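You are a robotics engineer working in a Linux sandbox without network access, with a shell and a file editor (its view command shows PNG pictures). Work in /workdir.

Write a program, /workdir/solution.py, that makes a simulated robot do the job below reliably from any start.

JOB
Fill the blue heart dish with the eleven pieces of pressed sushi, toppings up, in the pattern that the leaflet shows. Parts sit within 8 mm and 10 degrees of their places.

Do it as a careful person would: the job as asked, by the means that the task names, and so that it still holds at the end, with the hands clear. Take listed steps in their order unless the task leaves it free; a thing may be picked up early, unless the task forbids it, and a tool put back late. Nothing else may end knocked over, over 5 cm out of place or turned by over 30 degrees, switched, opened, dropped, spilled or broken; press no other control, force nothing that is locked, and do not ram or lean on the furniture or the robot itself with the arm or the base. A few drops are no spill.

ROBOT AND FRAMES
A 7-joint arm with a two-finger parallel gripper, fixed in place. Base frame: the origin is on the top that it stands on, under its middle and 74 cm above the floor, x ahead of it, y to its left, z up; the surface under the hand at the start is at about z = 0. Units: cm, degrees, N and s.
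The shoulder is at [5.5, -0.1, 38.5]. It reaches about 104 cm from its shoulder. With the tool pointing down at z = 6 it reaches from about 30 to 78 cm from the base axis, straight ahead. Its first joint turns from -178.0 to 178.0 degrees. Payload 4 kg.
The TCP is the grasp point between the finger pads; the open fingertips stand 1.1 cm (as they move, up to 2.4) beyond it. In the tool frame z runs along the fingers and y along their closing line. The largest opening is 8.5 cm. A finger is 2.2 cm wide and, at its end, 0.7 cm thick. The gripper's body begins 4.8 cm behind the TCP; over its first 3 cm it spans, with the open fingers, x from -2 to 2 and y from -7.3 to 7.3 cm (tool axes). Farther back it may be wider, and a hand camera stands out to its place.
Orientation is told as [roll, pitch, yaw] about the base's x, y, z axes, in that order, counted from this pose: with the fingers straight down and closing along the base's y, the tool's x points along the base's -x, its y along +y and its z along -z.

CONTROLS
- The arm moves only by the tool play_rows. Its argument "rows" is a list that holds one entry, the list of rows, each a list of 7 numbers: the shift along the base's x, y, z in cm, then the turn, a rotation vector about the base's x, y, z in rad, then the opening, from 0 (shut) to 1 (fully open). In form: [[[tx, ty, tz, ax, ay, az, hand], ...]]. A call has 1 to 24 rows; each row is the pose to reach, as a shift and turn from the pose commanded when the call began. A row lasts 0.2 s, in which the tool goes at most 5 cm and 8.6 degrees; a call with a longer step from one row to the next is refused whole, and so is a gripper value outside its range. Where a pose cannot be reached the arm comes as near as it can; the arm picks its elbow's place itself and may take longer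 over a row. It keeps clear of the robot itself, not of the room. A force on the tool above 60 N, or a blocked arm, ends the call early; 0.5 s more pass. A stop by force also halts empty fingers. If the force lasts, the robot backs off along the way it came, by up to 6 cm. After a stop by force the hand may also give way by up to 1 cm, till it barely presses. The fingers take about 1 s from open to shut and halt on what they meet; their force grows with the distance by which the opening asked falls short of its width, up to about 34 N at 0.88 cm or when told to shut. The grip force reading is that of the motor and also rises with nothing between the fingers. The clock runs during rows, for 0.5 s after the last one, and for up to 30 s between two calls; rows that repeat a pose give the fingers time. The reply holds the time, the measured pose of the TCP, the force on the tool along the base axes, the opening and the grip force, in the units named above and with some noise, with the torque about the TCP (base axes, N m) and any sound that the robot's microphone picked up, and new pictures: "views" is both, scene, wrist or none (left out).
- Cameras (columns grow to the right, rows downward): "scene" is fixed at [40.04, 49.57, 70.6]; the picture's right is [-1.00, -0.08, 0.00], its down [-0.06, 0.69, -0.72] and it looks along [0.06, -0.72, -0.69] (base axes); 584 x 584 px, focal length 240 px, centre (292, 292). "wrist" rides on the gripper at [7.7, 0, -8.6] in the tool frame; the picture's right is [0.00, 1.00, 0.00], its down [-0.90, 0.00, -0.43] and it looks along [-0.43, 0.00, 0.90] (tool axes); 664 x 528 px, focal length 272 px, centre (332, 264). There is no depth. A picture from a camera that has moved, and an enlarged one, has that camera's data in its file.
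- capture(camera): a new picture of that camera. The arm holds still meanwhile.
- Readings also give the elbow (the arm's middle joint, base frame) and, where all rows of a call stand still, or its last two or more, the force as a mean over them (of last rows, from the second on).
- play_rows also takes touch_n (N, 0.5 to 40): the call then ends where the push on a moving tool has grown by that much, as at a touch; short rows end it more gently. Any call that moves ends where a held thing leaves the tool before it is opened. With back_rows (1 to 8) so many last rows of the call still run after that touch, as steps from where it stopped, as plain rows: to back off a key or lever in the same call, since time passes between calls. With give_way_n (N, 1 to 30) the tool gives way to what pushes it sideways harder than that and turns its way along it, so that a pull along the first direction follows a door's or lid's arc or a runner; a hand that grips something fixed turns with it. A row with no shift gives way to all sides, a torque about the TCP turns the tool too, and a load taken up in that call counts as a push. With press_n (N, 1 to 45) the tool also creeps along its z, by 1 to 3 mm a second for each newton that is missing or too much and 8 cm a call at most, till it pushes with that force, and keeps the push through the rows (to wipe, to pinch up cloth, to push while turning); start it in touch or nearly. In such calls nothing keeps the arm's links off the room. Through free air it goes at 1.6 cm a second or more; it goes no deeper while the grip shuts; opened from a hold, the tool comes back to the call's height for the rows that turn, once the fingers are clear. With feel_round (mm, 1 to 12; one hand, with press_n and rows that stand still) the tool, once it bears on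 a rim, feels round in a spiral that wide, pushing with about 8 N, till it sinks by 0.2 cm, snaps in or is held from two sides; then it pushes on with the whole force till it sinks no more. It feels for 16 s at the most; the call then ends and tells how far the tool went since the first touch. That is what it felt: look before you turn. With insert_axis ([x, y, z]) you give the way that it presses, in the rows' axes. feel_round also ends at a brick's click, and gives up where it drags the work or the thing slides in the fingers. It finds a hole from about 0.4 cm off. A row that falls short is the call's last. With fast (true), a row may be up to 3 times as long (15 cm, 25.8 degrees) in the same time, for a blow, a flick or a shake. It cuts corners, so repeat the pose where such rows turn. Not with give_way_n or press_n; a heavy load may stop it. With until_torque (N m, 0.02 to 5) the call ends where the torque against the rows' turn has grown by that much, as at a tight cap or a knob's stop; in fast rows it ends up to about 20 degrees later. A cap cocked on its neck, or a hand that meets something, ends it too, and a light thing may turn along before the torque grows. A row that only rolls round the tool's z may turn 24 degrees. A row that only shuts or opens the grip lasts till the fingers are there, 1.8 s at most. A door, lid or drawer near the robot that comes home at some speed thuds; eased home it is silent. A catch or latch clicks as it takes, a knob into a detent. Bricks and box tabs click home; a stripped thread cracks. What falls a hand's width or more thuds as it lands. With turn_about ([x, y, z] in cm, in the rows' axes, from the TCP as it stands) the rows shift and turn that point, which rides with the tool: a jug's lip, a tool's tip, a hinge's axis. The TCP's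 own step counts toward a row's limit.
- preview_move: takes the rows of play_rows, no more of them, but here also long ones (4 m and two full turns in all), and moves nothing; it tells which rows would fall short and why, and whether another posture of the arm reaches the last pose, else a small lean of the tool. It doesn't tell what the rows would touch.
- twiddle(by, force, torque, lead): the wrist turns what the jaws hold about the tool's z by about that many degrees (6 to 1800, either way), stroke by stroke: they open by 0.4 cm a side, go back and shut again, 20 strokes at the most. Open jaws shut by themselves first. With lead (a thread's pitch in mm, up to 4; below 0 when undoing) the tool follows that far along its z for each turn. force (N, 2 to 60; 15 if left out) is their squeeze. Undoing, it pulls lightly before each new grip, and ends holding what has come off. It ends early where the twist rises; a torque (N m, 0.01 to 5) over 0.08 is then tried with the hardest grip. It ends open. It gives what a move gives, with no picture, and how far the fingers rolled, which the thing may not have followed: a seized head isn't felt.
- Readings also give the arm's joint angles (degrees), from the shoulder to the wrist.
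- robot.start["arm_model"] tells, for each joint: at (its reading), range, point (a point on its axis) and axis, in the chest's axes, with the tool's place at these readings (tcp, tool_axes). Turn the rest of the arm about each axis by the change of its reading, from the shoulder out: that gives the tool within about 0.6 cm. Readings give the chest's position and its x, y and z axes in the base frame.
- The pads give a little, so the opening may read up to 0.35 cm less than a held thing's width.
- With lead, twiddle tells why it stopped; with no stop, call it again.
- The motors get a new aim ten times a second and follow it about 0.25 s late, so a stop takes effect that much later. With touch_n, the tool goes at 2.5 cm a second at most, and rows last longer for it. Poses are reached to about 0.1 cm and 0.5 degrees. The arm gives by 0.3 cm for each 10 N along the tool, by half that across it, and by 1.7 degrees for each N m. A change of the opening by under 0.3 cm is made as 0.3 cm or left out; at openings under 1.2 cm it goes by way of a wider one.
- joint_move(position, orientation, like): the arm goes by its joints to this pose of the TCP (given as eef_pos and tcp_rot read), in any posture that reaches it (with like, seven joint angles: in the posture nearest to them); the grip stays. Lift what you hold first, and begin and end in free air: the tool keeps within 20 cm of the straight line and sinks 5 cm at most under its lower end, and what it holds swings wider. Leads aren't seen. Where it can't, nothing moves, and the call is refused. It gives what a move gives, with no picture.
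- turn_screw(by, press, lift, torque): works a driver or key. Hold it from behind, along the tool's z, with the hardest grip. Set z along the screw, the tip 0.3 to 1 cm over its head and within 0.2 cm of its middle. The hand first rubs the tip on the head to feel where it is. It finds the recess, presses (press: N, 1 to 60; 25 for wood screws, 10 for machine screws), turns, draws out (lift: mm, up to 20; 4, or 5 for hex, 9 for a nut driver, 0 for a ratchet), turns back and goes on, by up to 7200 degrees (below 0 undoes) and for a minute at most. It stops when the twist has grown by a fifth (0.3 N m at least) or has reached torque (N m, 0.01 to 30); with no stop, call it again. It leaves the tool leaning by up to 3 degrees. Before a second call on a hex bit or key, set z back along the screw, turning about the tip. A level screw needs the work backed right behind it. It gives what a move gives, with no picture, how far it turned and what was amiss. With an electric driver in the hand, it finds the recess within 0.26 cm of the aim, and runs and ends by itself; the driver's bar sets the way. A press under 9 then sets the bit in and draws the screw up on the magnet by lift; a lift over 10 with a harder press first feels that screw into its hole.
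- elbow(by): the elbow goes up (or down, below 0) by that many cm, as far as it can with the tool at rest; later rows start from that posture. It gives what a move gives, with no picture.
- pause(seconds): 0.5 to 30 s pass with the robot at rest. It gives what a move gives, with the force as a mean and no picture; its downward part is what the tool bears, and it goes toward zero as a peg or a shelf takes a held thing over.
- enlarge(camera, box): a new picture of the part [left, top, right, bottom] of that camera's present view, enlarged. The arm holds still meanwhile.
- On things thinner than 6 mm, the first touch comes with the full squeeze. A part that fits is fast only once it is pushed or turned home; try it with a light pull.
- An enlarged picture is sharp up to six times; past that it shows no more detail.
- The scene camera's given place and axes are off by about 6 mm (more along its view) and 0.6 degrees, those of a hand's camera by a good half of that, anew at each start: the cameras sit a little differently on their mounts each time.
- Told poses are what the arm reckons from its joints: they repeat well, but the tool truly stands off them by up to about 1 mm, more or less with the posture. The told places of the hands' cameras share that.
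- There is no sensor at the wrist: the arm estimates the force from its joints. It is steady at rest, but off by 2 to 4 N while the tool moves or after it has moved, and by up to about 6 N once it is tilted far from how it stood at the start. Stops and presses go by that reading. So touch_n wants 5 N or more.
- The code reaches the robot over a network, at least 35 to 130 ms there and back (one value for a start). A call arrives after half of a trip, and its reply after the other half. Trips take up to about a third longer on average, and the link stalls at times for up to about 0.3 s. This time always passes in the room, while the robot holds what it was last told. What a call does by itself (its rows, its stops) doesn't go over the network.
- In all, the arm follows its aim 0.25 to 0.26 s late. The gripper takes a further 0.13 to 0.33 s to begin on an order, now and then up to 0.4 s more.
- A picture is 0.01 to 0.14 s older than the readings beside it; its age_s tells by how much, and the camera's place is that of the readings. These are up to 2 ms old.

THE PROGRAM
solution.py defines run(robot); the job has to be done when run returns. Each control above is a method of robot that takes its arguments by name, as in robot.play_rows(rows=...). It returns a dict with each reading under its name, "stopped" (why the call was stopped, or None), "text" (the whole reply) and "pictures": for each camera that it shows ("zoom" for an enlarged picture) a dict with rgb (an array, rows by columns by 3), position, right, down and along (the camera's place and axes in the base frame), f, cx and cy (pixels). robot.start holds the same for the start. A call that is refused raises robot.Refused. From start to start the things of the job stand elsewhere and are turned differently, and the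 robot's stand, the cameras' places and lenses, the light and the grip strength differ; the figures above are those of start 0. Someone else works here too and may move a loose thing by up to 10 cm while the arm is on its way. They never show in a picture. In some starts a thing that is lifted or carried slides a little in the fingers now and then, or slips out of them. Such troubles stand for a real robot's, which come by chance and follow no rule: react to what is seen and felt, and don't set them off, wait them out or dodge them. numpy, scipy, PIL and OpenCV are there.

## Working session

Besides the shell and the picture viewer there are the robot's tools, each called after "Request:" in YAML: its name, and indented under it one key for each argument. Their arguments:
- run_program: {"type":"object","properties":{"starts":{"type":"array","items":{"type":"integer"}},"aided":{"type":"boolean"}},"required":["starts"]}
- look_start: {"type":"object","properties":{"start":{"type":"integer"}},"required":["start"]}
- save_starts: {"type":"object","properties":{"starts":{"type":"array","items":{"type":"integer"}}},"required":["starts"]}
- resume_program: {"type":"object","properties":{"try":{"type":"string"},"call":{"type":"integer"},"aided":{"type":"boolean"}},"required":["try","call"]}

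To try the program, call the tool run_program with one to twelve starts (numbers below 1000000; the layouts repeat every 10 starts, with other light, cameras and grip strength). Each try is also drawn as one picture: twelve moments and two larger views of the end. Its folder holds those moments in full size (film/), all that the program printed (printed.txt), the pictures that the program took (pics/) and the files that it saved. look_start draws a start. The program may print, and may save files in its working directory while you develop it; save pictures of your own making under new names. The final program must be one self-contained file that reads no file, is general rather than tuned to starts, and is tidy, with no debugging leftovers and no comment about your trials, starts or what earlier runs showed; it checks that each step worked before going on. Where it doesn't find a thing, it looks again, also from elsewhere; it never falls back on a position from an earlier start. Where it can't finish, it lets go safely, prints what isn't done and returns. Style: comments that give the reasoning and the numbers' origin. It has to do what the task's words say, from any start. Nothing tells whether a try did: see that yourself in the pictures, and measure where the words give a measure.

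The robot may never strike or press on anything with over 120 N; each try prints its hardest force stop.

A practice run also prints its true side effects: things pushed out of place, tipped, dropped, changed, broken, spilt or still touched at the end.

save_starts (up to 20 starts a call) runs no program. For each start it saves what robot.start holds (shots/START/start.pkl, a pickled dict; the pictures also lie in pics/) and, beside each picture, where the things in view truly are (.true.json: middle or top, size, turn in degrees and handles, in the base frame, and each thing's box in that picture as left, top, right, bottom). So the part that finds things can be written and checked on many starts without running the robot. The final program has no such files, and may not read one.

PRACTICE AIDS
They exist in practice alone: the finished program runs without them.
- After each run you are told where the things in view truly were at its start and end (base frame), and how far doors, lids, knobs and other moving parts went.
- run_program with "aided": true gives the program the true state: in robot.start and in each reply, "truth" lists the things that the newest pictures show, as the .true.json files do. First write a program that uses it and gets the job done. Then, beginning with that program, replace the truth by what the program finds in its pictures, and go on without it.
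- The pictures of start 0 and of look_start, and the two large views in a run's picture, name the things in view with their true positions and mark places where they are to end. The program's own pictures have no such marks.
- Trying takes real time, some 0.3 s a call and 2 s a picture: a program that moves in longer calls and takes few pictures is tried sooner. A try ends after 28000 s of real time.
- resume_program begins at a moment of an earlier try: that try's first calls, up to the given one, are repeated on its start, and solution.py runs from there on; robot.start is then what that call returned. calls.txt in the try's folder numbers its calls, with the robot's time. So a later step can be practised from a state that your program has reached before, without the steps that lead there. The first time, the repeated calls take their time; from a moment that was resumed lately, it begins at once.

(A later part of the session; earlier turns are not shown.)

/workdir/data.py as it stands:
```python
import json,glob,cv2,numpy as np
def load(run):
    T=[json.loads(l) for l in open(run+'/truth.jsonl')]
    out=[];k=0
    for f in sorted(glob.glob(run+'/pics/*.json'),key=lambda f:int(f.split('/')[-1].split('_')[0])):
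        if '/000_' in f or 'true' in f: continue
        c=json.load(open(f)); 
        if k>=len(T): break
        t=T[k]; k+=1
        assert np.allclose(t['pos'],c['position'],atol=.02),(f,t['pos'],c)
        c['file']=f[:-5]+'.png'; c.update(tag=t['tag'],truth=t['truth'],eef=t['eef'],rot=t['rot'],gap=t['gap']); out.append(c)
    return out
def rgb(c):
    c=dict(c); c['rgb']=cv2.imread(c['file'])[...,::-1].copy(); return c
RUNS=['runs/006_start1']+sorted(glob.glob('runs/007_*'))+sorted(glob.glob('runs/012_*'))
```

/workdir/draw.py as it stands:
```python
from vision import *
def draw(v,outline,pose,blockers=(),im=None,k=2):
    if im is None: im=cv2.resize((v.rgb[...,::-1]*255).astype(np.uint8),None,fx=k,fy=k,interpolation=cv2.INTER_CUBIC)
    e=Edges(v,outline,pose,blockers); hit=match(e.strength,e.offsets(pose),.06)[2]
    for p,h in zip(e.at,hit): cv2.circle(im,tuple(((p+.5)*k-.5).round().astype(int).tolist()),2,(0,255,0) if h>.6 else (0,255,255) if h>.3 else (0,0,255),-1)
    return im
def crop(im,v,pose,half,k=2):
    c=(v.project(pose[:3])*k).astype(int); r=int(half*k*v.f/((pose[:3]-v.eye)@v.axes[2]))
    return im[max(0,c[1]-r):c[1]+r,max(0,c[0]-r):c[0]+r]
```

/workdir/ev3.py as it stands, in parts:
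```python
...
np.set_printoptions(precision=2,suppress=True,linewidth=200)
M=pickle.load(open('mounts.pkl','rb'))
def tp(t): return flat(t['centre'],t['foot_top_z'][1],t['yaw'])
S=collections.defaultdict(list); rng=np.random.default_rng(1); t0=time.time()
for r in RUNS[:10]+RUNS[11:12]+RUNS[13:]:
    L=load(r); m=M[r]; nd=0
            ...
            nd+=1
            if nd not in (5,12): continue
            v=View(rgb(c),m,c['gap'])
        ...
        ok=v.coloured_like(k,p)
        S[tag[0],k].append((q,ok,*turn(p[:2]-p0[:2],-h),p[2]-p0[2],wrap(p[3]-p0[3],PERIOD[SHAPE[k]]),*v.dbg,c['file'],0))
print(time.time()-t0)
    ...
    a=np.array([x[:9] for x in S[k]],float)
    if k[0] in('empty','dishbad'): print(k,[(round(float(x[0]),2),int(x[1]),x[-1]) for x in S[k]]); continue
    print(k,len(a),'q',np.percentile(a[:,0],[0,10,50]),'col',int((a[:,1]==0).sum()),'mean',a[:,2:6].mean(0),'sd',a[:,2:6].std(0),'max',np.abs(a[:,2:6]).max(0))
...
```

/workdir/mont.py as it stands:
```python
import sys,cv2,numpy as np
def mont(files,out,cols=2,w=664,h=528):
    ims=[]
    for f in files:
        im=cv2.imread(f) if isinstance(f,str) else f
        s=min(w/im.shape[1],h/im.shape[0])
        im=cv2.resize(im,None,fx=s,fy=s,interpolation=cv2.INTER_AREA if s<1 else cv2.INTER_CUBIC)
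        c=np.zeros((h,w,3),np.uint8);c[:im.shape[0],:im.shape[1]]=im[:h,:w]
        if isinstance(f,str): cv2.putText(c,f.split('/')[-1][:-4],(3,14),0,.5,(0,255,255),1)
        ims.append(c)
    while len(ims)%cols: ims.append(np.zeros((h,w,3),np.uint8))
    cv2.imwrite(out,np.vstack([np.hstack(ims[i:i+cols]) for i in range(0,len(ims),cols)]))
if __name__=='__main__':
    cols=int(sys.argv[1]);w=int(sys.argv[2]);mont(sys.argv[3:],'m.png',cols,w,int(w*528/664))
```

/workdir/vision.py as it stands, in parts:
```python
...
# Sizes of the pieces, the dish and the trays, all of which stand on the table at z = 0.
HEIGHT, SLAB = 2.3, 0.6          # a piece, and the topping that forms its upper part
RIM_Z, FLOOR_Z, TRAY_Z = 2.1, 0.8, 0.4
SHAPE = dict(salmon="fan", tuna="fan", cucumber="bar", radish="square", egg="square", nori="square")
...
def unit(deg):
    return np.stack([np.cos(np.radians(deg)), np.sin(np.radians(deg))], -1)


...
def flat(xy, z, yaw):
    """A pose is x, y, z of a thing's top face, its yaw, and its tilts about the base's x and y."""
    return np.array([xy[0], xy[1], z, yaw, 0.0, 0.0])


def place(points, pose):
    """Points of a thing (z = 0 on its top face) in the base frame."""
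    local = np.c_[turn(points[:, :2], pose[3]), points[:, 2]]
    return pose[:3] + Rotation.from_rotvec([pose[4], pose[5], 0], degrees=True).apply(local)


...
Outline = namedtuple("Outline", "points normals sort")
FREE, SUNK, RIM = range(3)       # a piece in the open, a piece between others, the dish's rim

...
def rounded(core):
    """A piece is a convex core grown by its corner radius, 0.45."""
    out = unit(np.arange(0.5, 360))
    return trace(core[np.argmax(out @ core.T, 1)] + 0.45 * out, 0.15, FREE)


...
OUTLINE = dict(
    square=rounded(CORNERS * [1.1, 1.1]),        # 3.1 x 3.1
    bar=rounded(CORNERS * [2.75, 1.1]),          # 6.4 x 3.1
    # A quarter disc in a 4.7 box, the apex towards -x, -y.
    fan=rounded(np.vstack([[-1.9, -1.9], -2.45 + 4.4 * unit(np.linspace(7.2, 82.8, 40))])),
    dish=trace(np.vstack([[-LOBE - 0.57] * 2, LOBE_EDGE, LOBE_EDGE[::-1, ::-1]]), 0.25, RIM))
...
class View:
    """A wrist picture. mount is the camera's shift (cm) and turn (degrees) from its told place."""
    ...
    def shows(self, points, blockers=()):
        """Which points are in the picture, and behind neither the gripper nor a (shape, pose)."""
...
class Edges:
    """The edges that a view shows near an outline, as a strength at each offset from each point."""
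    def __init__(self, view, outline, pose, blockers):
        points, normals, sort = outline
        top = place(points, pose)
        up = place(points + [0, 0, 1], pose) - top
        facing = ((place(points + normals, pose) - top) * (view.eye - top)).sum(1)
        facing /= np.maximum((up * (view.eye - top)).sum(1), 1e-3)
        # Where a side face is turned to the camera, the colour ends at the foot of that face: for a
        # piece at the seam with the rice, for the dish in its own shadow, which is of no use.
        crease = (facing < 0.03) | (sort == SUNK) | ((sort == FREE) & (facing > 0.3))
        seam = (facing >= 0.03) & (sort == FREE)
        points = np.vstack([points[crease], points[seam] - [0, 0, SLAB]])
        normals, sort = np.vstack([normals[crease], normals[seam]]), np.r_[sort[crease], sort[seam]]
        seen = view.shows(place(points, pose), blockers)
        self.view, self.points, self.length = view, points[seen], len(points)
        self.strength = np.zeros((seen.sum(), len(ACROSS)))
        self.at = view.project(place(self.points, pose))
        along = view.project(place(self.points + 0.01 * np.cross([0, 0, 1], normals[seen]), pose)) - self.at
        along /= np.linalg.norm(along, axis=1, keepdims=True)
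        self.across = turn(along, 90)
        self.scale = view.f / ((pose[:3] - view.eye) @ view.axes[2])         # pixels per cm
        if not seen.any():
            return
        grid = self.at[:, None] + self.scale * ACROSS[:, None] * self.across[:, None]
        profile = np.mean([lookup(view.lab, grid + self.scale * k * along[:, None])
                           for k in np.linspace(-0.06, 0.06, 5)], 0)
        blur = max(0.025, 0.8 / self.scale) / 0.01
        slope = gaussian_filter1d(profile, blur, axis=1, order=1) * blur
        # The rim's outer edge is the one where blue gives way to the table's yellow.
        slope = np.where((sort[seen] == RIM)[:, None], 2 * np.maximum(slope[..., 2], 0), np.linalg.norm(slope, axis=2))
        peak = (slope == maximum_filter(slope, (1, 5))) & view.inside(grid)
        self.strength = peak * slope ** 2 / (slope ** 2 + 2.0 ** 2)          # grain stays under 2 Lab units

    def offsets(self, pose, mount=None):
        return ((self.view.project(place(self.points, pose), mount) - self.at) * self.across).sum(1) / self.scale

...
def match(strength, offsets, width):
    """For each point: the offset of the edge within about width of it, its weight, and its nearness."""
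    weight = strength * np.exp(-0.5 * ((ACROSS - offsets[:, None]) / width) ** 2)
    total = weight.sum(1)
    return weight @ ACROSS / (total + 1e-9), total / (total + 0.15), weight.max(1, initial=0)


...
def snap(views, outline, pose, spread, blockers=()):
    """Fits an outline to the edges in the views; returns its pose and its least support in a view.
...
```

View /workdir/m.png

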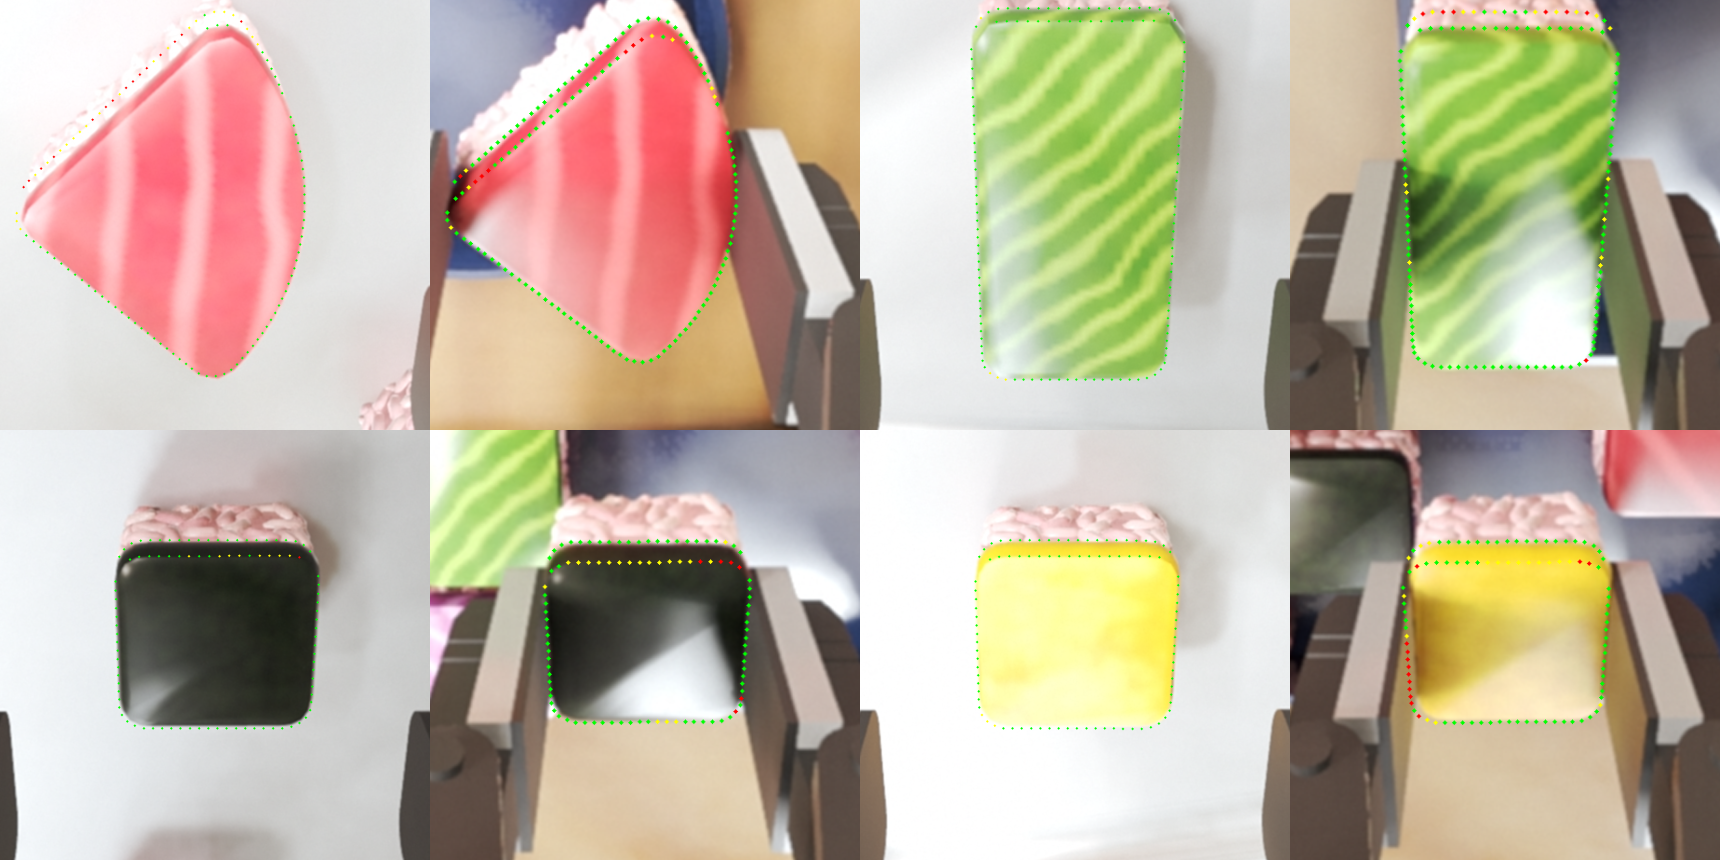

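```bash
cd /workdir && python3 - <<'EOF'
s=open('vision.py').read()
i=s.index("        crease = (facing"); j=s.index("        self.view, self.points")
s=s[:i]+'''        sort = np.where((sort == FREE) & (facing > 0), SEAM, sort)
        points = points - np.outer(np.choose(sort, [BEVEL, BEVEL, 0, SLAB]), [0, 0, 1])
        seen = view.shows(place(points, pose), blockers) & ((sort != RIM) | (facing < 0.03))
'''+s[j:]
i=s.index("        slope = gaussian_filter1d(profile"); j=s.index("        peak = (slope ==")
s=s[:i]+'''        profile = np.dstack([profile, np.linalg.norm(profile[..., 1:], axis=2)])
        light, red, yellow, chroma = np.moveaxis(gaussian_filter1d(profile, blur, axis=1, order=1) * blur, 2, 0)
        # Any change of colour may be a piece's edge. But rice is paler than each topping, and at the
        # rim blue gives way to the table's yellow: that tells these edges from others beside them.
        change = np.sqrt(light ** 2 + red ** 2 + yellow ** 2)
        slope = np.choose(sort[seen][:, None], [change, change, 2 * yellow, 0.4 * light - 0.7 * chroma]).clip(0)
'''+s[j:]
s=s.replace("FREE, SUNK, RIM = range(3)       # a piece in the open, a piece between others, the dish's rim","FREE, SUNK, RIM, SEAM = range(4)  # a piece in the open or between others, the dish, topping on rice")
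s=s.replace("HEIGHT, SLAB = 2.3, 0.6          # a piece, and the topping that forms its upper part","HEIGHT, SLAB, BEVEL = 2.3, 0.6, 0.12     # a piece, the topping on it, the topping's rounded top edge")
s=s.replace("self.view, self.points, self.length = view, points[seen], len(points)","self.view, self.points, self.length = view, points[seen], len(points)\n        self.dbg = np.nonzero(seen)[0], sort[seen]")
open('vision.py','w').write(s)
EOF
cat > ev4.py <<'EOF'
from data import *
from vision import *
import pickle,collections
np.set_printoptions(precision=2,suppress=True,linewidth=220)
M=pickle.load(open('mounts.pkl','rb')); S=collections.defaultdict(lambda:collections.defaultdict(list)); seam=collections.defaultdict(list)
for r in RUNS[:10]:
    for c in load(r):
        tag=c['tag'].split()
        if tag[0]!='pre': continue
        k=tag[1]; v=View(rgb(c),M[r],c['gap']); e=np.array(c['eef']); h=c['rot'][2]-180
        ts=[t for t in c['truth'] if k in t['name'] and np.linalg.norm(np.subtract(t['centre'][:2],e[:2]))<2.5]
        if not ts: continue
        t=ts[0]; p0=flat(t['centre'],2.7,t['yaw']); o=OUTLINE[SHAPE[k]]
        p,q=snap([v],o,p0,[.15,.15,0,2,0,0]); E=Edges(v,o,p,()); tg,w,_=match(E.strength,E.offsets(p),.07)
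        for i,so,a,b in zip(*E.dbg,tg,w):
            if b>.6: (seam[k] if so==SEAM else S[SHAPE[k]][i]).append(a)
for k in S:
    o=OUTLINE[k]; print(k,' '.join('%.1f,%.1f:%d'%(*o.points[i,:2],100*np.median(S[k][i])) for i in sorted(S[k]) if i%2==0 and len(S[k][i])>4))
print({k:round(float(np.median(v)),3) for k,v in seam.items()})
EOF
python3 ev4.py
```

```text
fan 2.4,-1.9:-2 2.3,-1.6:-1 2.3,-1.3:-2 2.2,-1.0:-2 2.1,-0.7:-1 2.0,-0.4:-2 1.8,-0.2:-2 1.7,0.1:-2 1.5,0.3:-2 1.3,0.6:-1 1.1,0.8:-1 0.9,1.0:0 0.7,1.2:-1 0.5,1.4:-1 0.2,1.6:-1 -0.0,1.7:-1 -0.3,1.9:-1 -0.6,2.0:-2 -0.8,2.1:-2 -1.1,2.2:-2 -1.4,2.3:-2 -1.7,2.3:0 -2.0,2.4:-1 -2.3,2.2:-1 -2.3,1.9:-1 -2.3,1.6:0 -2.3,1.3:0 -2.3,1.0:0 -2.3,0.7:0 -2.3,0.4:0 -2.3,0.1:0 -2.3,-0.2:0 -2.3,-0.5:0 -2.3,-0.8:0 -2.3,-1.1:0 -2.3,-1.4:0 -2.3,-1.7:0 -2.3,-2.0:-1 -2.2,-2.3:-1 -1.9,-2.3:-2 -1.6,-2.3:-1 -1.3,-2.3:-2 -1.0,-2.3:-2 -0.7,-2.3:-1 -0.4,-2.3:-2 -0.1,-2.3:-1 0.2,-2.3:-1 0.5,-2.3:-1 0.8,-2.3:-1 1.1,-2.3:-2 1.4,-2.3:-1 1.7,-2.3:-2 2.0,-2.3:-3 2.3,-2.2:-2
bar 3.2,1.1:-3 3.1,1.4:-4 2.8,1.5:-3 2.5,1.5:-1 2.2,1.5:-1 1.9,1.5:-1 1.6,1.5:-1 1.3,1.5:-1 1.0,1.5:0 0.7,1.5:-1 0.4,1.5:-1 0.1,1.5:-2 -0.2,1.5:-1 -0.5,1.5:-1 -0.8,1.5:0 -1.1,1.5:-1 -1.4,1.5:-1 -1.7,1.5:0 -2.0,1.5:-1 -2.3,1.5:-1 -2.6,1.5:0 -2.9,1.5:-2 -3.1,1.4:-2 -3.2,1.1:0 -3.2,0.8:0 -3.2,0.5:0 -3.2,0.2:0 -3.2,-0.1:0 -3.2,-0.4:0 -3.2,-0.7:-1 -3.2,-1.0:-1 -3.1,-1.3:-1 -2.9,-1.5:-3 -2.6,-1.5:-1 -2.3,-1.5:-1 -2.0,-1.5:-1 -1.7,-1.5:-1 -1.4,-1.5:-1 -1.1,-1.5:-1 -0.8,-1.5:-2 -0.5,-1.5:-1 -0.2,-1.5:-1 0.1,-1.5:-2 0.4,-1.5:-1 0.7,-1.5:-2 1.0,-1.5:-2 1.3,-1.5:-1 1.6,-1.5:-1 1.9,-1.5:-2 2.2,-1.5:-1 2.5,-1.5:-2 2.8,-1.5:-2 3.1,-1.4:-5 3.2,-1.2:-3 3.2,-0.9:-3 3.2,-0.6:-3 3.2,-0.3:-2 3.2,0.0:-1 3.2,0.4:-2 3.2,0.7:-1 3.2,1.0:-1
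square 1.5,1.1:-2 1.4,1.4:-2 1.2,1.5:-2 0.9,1.5:0 0.6,1.5:0 0.3,1.5:0 -0.0,1.5:0 -0.3,1.5:0 -0.6,1.5:0 -0.9,1.5:0 -1.5,1.1:-1 -1.5,0.8:0 -1.5,0.5:0 -1.5,0.2:0 -1.5,-0.1:0 -1.5,-0.4:0 -1.5,-0.7:0 -1.5,-1.0:0 -1.5,-1.3:-2 -1.3,-1.5:-2 -1.0,-1.5:-1 -0.7,-1.5:0 -0.4,-1.5:-1 -0.1,-1.5:-1 0.2,-1.5:-1 0.5,-1.5:-1 0.8,-1.5:-1 1.1,-1.5:-2 1.4,-1.4:-2 1.5,-1.2:-2 1.5,-0.9:-1 1.5,-0.6:-1 1.5,-0.3:-1 1.5,0.0:-1 1.5,0.3:-1 1.5,0.7:-1 1.5,1.0:-1
{'salmon': -0.006, 'tuna': -0.01, 'cucumber': -0.009, 'radish': -0.013, 'nori': -0.017, 'egg': -0.01}
```

```bash
cd /workdir && python3 - <<'EOF'
s=open('vision.py').read()
s=s.replace("corner radius, 0.45.","corner radius, 0.49.").replace("+ 0.45 * out","+ 0.49 * out").replace("[1.1, 1.1]","[1.05, 1.05]").replace("[2.75, 1.1]","[2.7, 1.05]").replace("[[-1.9, -1.9], -2.45 + 4.4 * unit(np.linspace(7.2, 82.8, 40))]","[[-1.85, -1.85], -2.45 + 4.35 * unit(np.linspace(7.9, 82.1, 40))]")
open('vision.py','w').write(s)
s=open('ev3.py').read()
s=s.replace("RUNS[:10]+RUNS[11:12]+RUNS[13:]","RUNS").replace("S[tag[0],k]","S[tag[0]+('L' if tag[0]=='hover' and '012' in r else ''),k]").replace("if k[0] in('empty'","if k[0]=='hover': continue\n    if k[0] in('empty'").replace("if nd not in (5,12): continue","if nd not in (5,12) or r==RUNS[12]: continue")
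open('ev3.py','w').write(s)
EOF
python3 ev3.py
```

```text
36.84960341453552
('dish', 'cucumber') 21 q [0.68 0.87 0.91] col 0 mean [-0.   -0.    0.   -0.12] sd [0.07 0.11 0.   0.47] max [0.15 0.18 0.   1.76]
('dish', 'egg') 19 q [0.74 0.78 0.87] col 0 mean [ 0.02 -0.04  0.   -0.18] sd [0.06 0.09 0.   0.93] max [0.11 0.17 0.   2.5 ]
('dish', 'nori') 11 q [0.78 0.8  0.85] col 0 mean [ 0.03 -0.05  0.   -0.16] sd [0.07 0.13 0.   1.15] max [0.12 0.29 0.   2.79]
('dish', 'radish') 21 q [0.8  0.83 0.9 ] col 0 mean [ 0.01 -0.02  0.   -0.21] sd [0.06 0.11 0.   0.8 ] max [0.13 0.21 0.   2.63]
('dish', 'salmon') 44 q [0.78 0.81 0.88] col 2 mean [ 0.03 -0.01  0.    0.02] sd [0.08 0.1  0.   0.54] max [0.27 0.21 0.   1.58]
    colour [46.73  0.11  1.  ] 007_start7/pics/059_zoom.png
    colour [56.82  0.08  1.  ] 012_start7/pics/248_zoom.png
('dish', 'tuna') 46 q [0.77 0.88 0.92] col 0 mean [ 0.02 -0.05  0.   -0.04] sd [0.08 0.11 0.   0.54] max [0.18 0.22 0.   1.37]
('dishbad', 'cucumber') [(0.59, 1, 45), (0.59, 1, 42), (0.64, 0, 90)]
('dishbad', 'egg') [(0.69, 1, 10), (0.63, 0, 90), (0.54, 0, 90), (0.58, 0, 90), (0.48, 1, 45)]
('dishbad', 'nori') [(0.52, 0, 90)]
('dishbad', 'radish') [(0.58, 0, 90), (0.46, 1, 0), (0.52, 1, 52), (0.65, 1, 54)]
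('empty', 'cucumber') [(0.48, 0, 0), (0.57, 0, 0), (0.57, 0, 0), (0.85, 1, 0), (0.41, 0, 0), (0.42, 0, 0), (0.4, 0, 0)]
('empty', 'egg') [(0.42, 0, 0), (0.46, 0, 0), (0.57, 1, 0)]
('empty', 'nori') [(0.43, 1, 0), (0.46, 1, 0), (0.39, 0, 0)]
('empty', 'radish') [(0.32, 0, 0), (0.48, 0, 0)]
('empty', 'salmon') [(0.08, 0, 0), (0.05, 0, 0), (0.1, 0, 0), (0.17, 0, 0), (0.09, 0, 0), (0.06, 0, 0)]
('empty', 'tuna') [(0.12, 0, 0), (0.13, 0, 0), (0.1, 0, 0), (0.1, 0, 0), (0.18, 0, 0)]
('hoverL', 'cucumber') 2 q [0.51 0.54 0.62] col 0 mean [ 0.01 -0.06 -0.1  -0.22] sd [0.02 0.02 0.04 1.55] max [0.03 0.08 0.14 1.77]
('hoverL', 'egg') 7 q [0.61 0.65 0.73] col 0 mean [ 0.01 -0.02  0.01  0.18] sd [0.04 0.02 0.06 0.78] max [0.06 0.05 0.1  1.5 ]
('hoverL', 'nori') 3 q [0.57 0.61 0.78] col 0 mean [ 0.02 -0.04 -0.04  0.35] sd [0.02 0.03 0.03 0.8 ] max [0.04 0.07 0.07 1.38]
('hoverL', 'radish') 7 q [0.58 0.59 0.77] col 0 mean [-0.01 -0.02 -0.01  0.3 ] sd [0.03 0.01 0.06 0.54] max [0.06 0.04 0.07 0.94]
('hoverL', 'salmon') 2 q [0.67 0.68 0.74] col 0 mean [-0.06 -0.02 -0.06 -0.62] sd [0.   0.03 0.   0.08] max [0.06 0.05 0.06 0.7 ]
('hoverL', 'tuna') 6 q [0.44 0.56 0.74] col 0 mean [-0.04 -0.1   0.05  0.02] sd [0.03 0.04 0.1  0.36] max [0.07 0.15 0.23 0.51]
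('pre', 'cucumber') 28 q [0.71 0.92 0.94] col 0 mean [-0.02 -0.04  0.01 -0.02] sd [0.11 0.11 0.08 0.4 ] max [0.33 0.27 0.35 0.88]
('pre', 'egg') 28 q [0.9  0.92 0.94] col 0 mean [ 0.04 -0.04  0.08  0.03] sd [0.06 0.09 0.04 0.75] max [0.15 0.21 0.15 1.43]
('pre', 'nori') 14 q [0.87 0.88 0.92] col 0 mean [ 0.   -0.07  0.03  0.13] sd [0.07 0.11 0.02 0.52] max [0.12 0.27 0.07 0.96]
('pre', 'radish') 28 q [0.82 0.87 0.89] col 0 mean [ 0.01 -0.03  0.05  0.19] sd [0.09 0.1  0.04 0.88] max [0.16 0.19 0.16 2.27]
('pre', 'salmon') 28 q [0.85 0.87 0.9 ] col 0 mean [-0.   -0.03  0.04 -0.05] sd [0.08 0.1  0.06 0.45] max [0.15 0.21 0.15 1.03]
('pre', 'tuna') 28 q [0.92 0.93 0.94] col 0 mean [ 0.01 -0.06  0.03 -0.03] sd [0.11 0.09 0.05 0.47] max [0.23 0.2  0.1  1.11]
```

```bash
cd /workdir && cat > ev5.py <<'EOF'
from data import *
from draw import *
from mont import mont
import pickle
np.set_printoptions(precision=2,suppress=True,linewidth=200)
M=pickle.load(open('mounts.pkl','rb')); ims=[]
for r in RUNS[10:]:
    m=M[r.replace('012','007')]
    for c in load(r):
        tag=c['tag'].split()
        if tag[0]!='hover': continue
        k=tag[1]; v=View(rgb(c),m,c['gap']); e=np.array(c['eef']); h=c['rot'][2]-180
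        ts=[t for t in c['truth'] if k in t['name'] and np.linalg.norm(np.subtract(t['centre'][:2],e[:2]))<2.5 and t['centre'][2]>4 and t['tilt']<3]
        if not ts: continue
        t=ts[0]; p0=flat(t['centre'],t['foot_top_z'][1],t['yaw']); u=unit(h); w=unit(h+90)
        p,q=snap([v],OUTLINE[SHAPE[k]],p0,[[*(.1*u),0,0,0,0],[*(.08*w),0,0,0,0],[0,0,.45,0,0,0],[0,0,0,2.5,0,0],[0,0,0,0,*(2*w)]])
        ims.append((q,p-p0,crop(draw(v,OUTLINE[SHAPE[k]],p),v,p,3.4)))
ims.sort(key=lambda x:x[0]); print(np.array([x[0] for x in ims]))
for x in ims[:8]: print(x[1])
mont([x[2] for x in ims[:8]],'m.png',4,400,400)
EOF
python3 ev5.py
```

```text
[0.65 0.67 0.72 0.76 0.78 0.78 0.79 0.8  0.8  0.8  0.81 0.81 0.83 0.83 0.84 0.85 0.85 0.85 0.86 0.87 0.87 0.87 0.87 0.88 0.89 0.9  0.92]
[ 0.07 -0.08  0.01 -0.15 -0.    0.23]
[-0.08 -0.01 -0.08 -0.55  0.31  0.31]
[ 0.04 -0.08  0.   -0.1   0.    0.72]
[ 0.06 -0.15 -0.07 -0.27  0.41 -0.41]
[-0.02 -0.08 -0.13  0.47 -0.    0.41]
[-0.02 -0.06 -0.11 -0.04 -0.    0.23]
[ 0.01 -0.1  -0.03  0.24 -0.05  0.2 ]
[-0.03  0.06 -0.04 -0.4  -0.   -0.  ]
```

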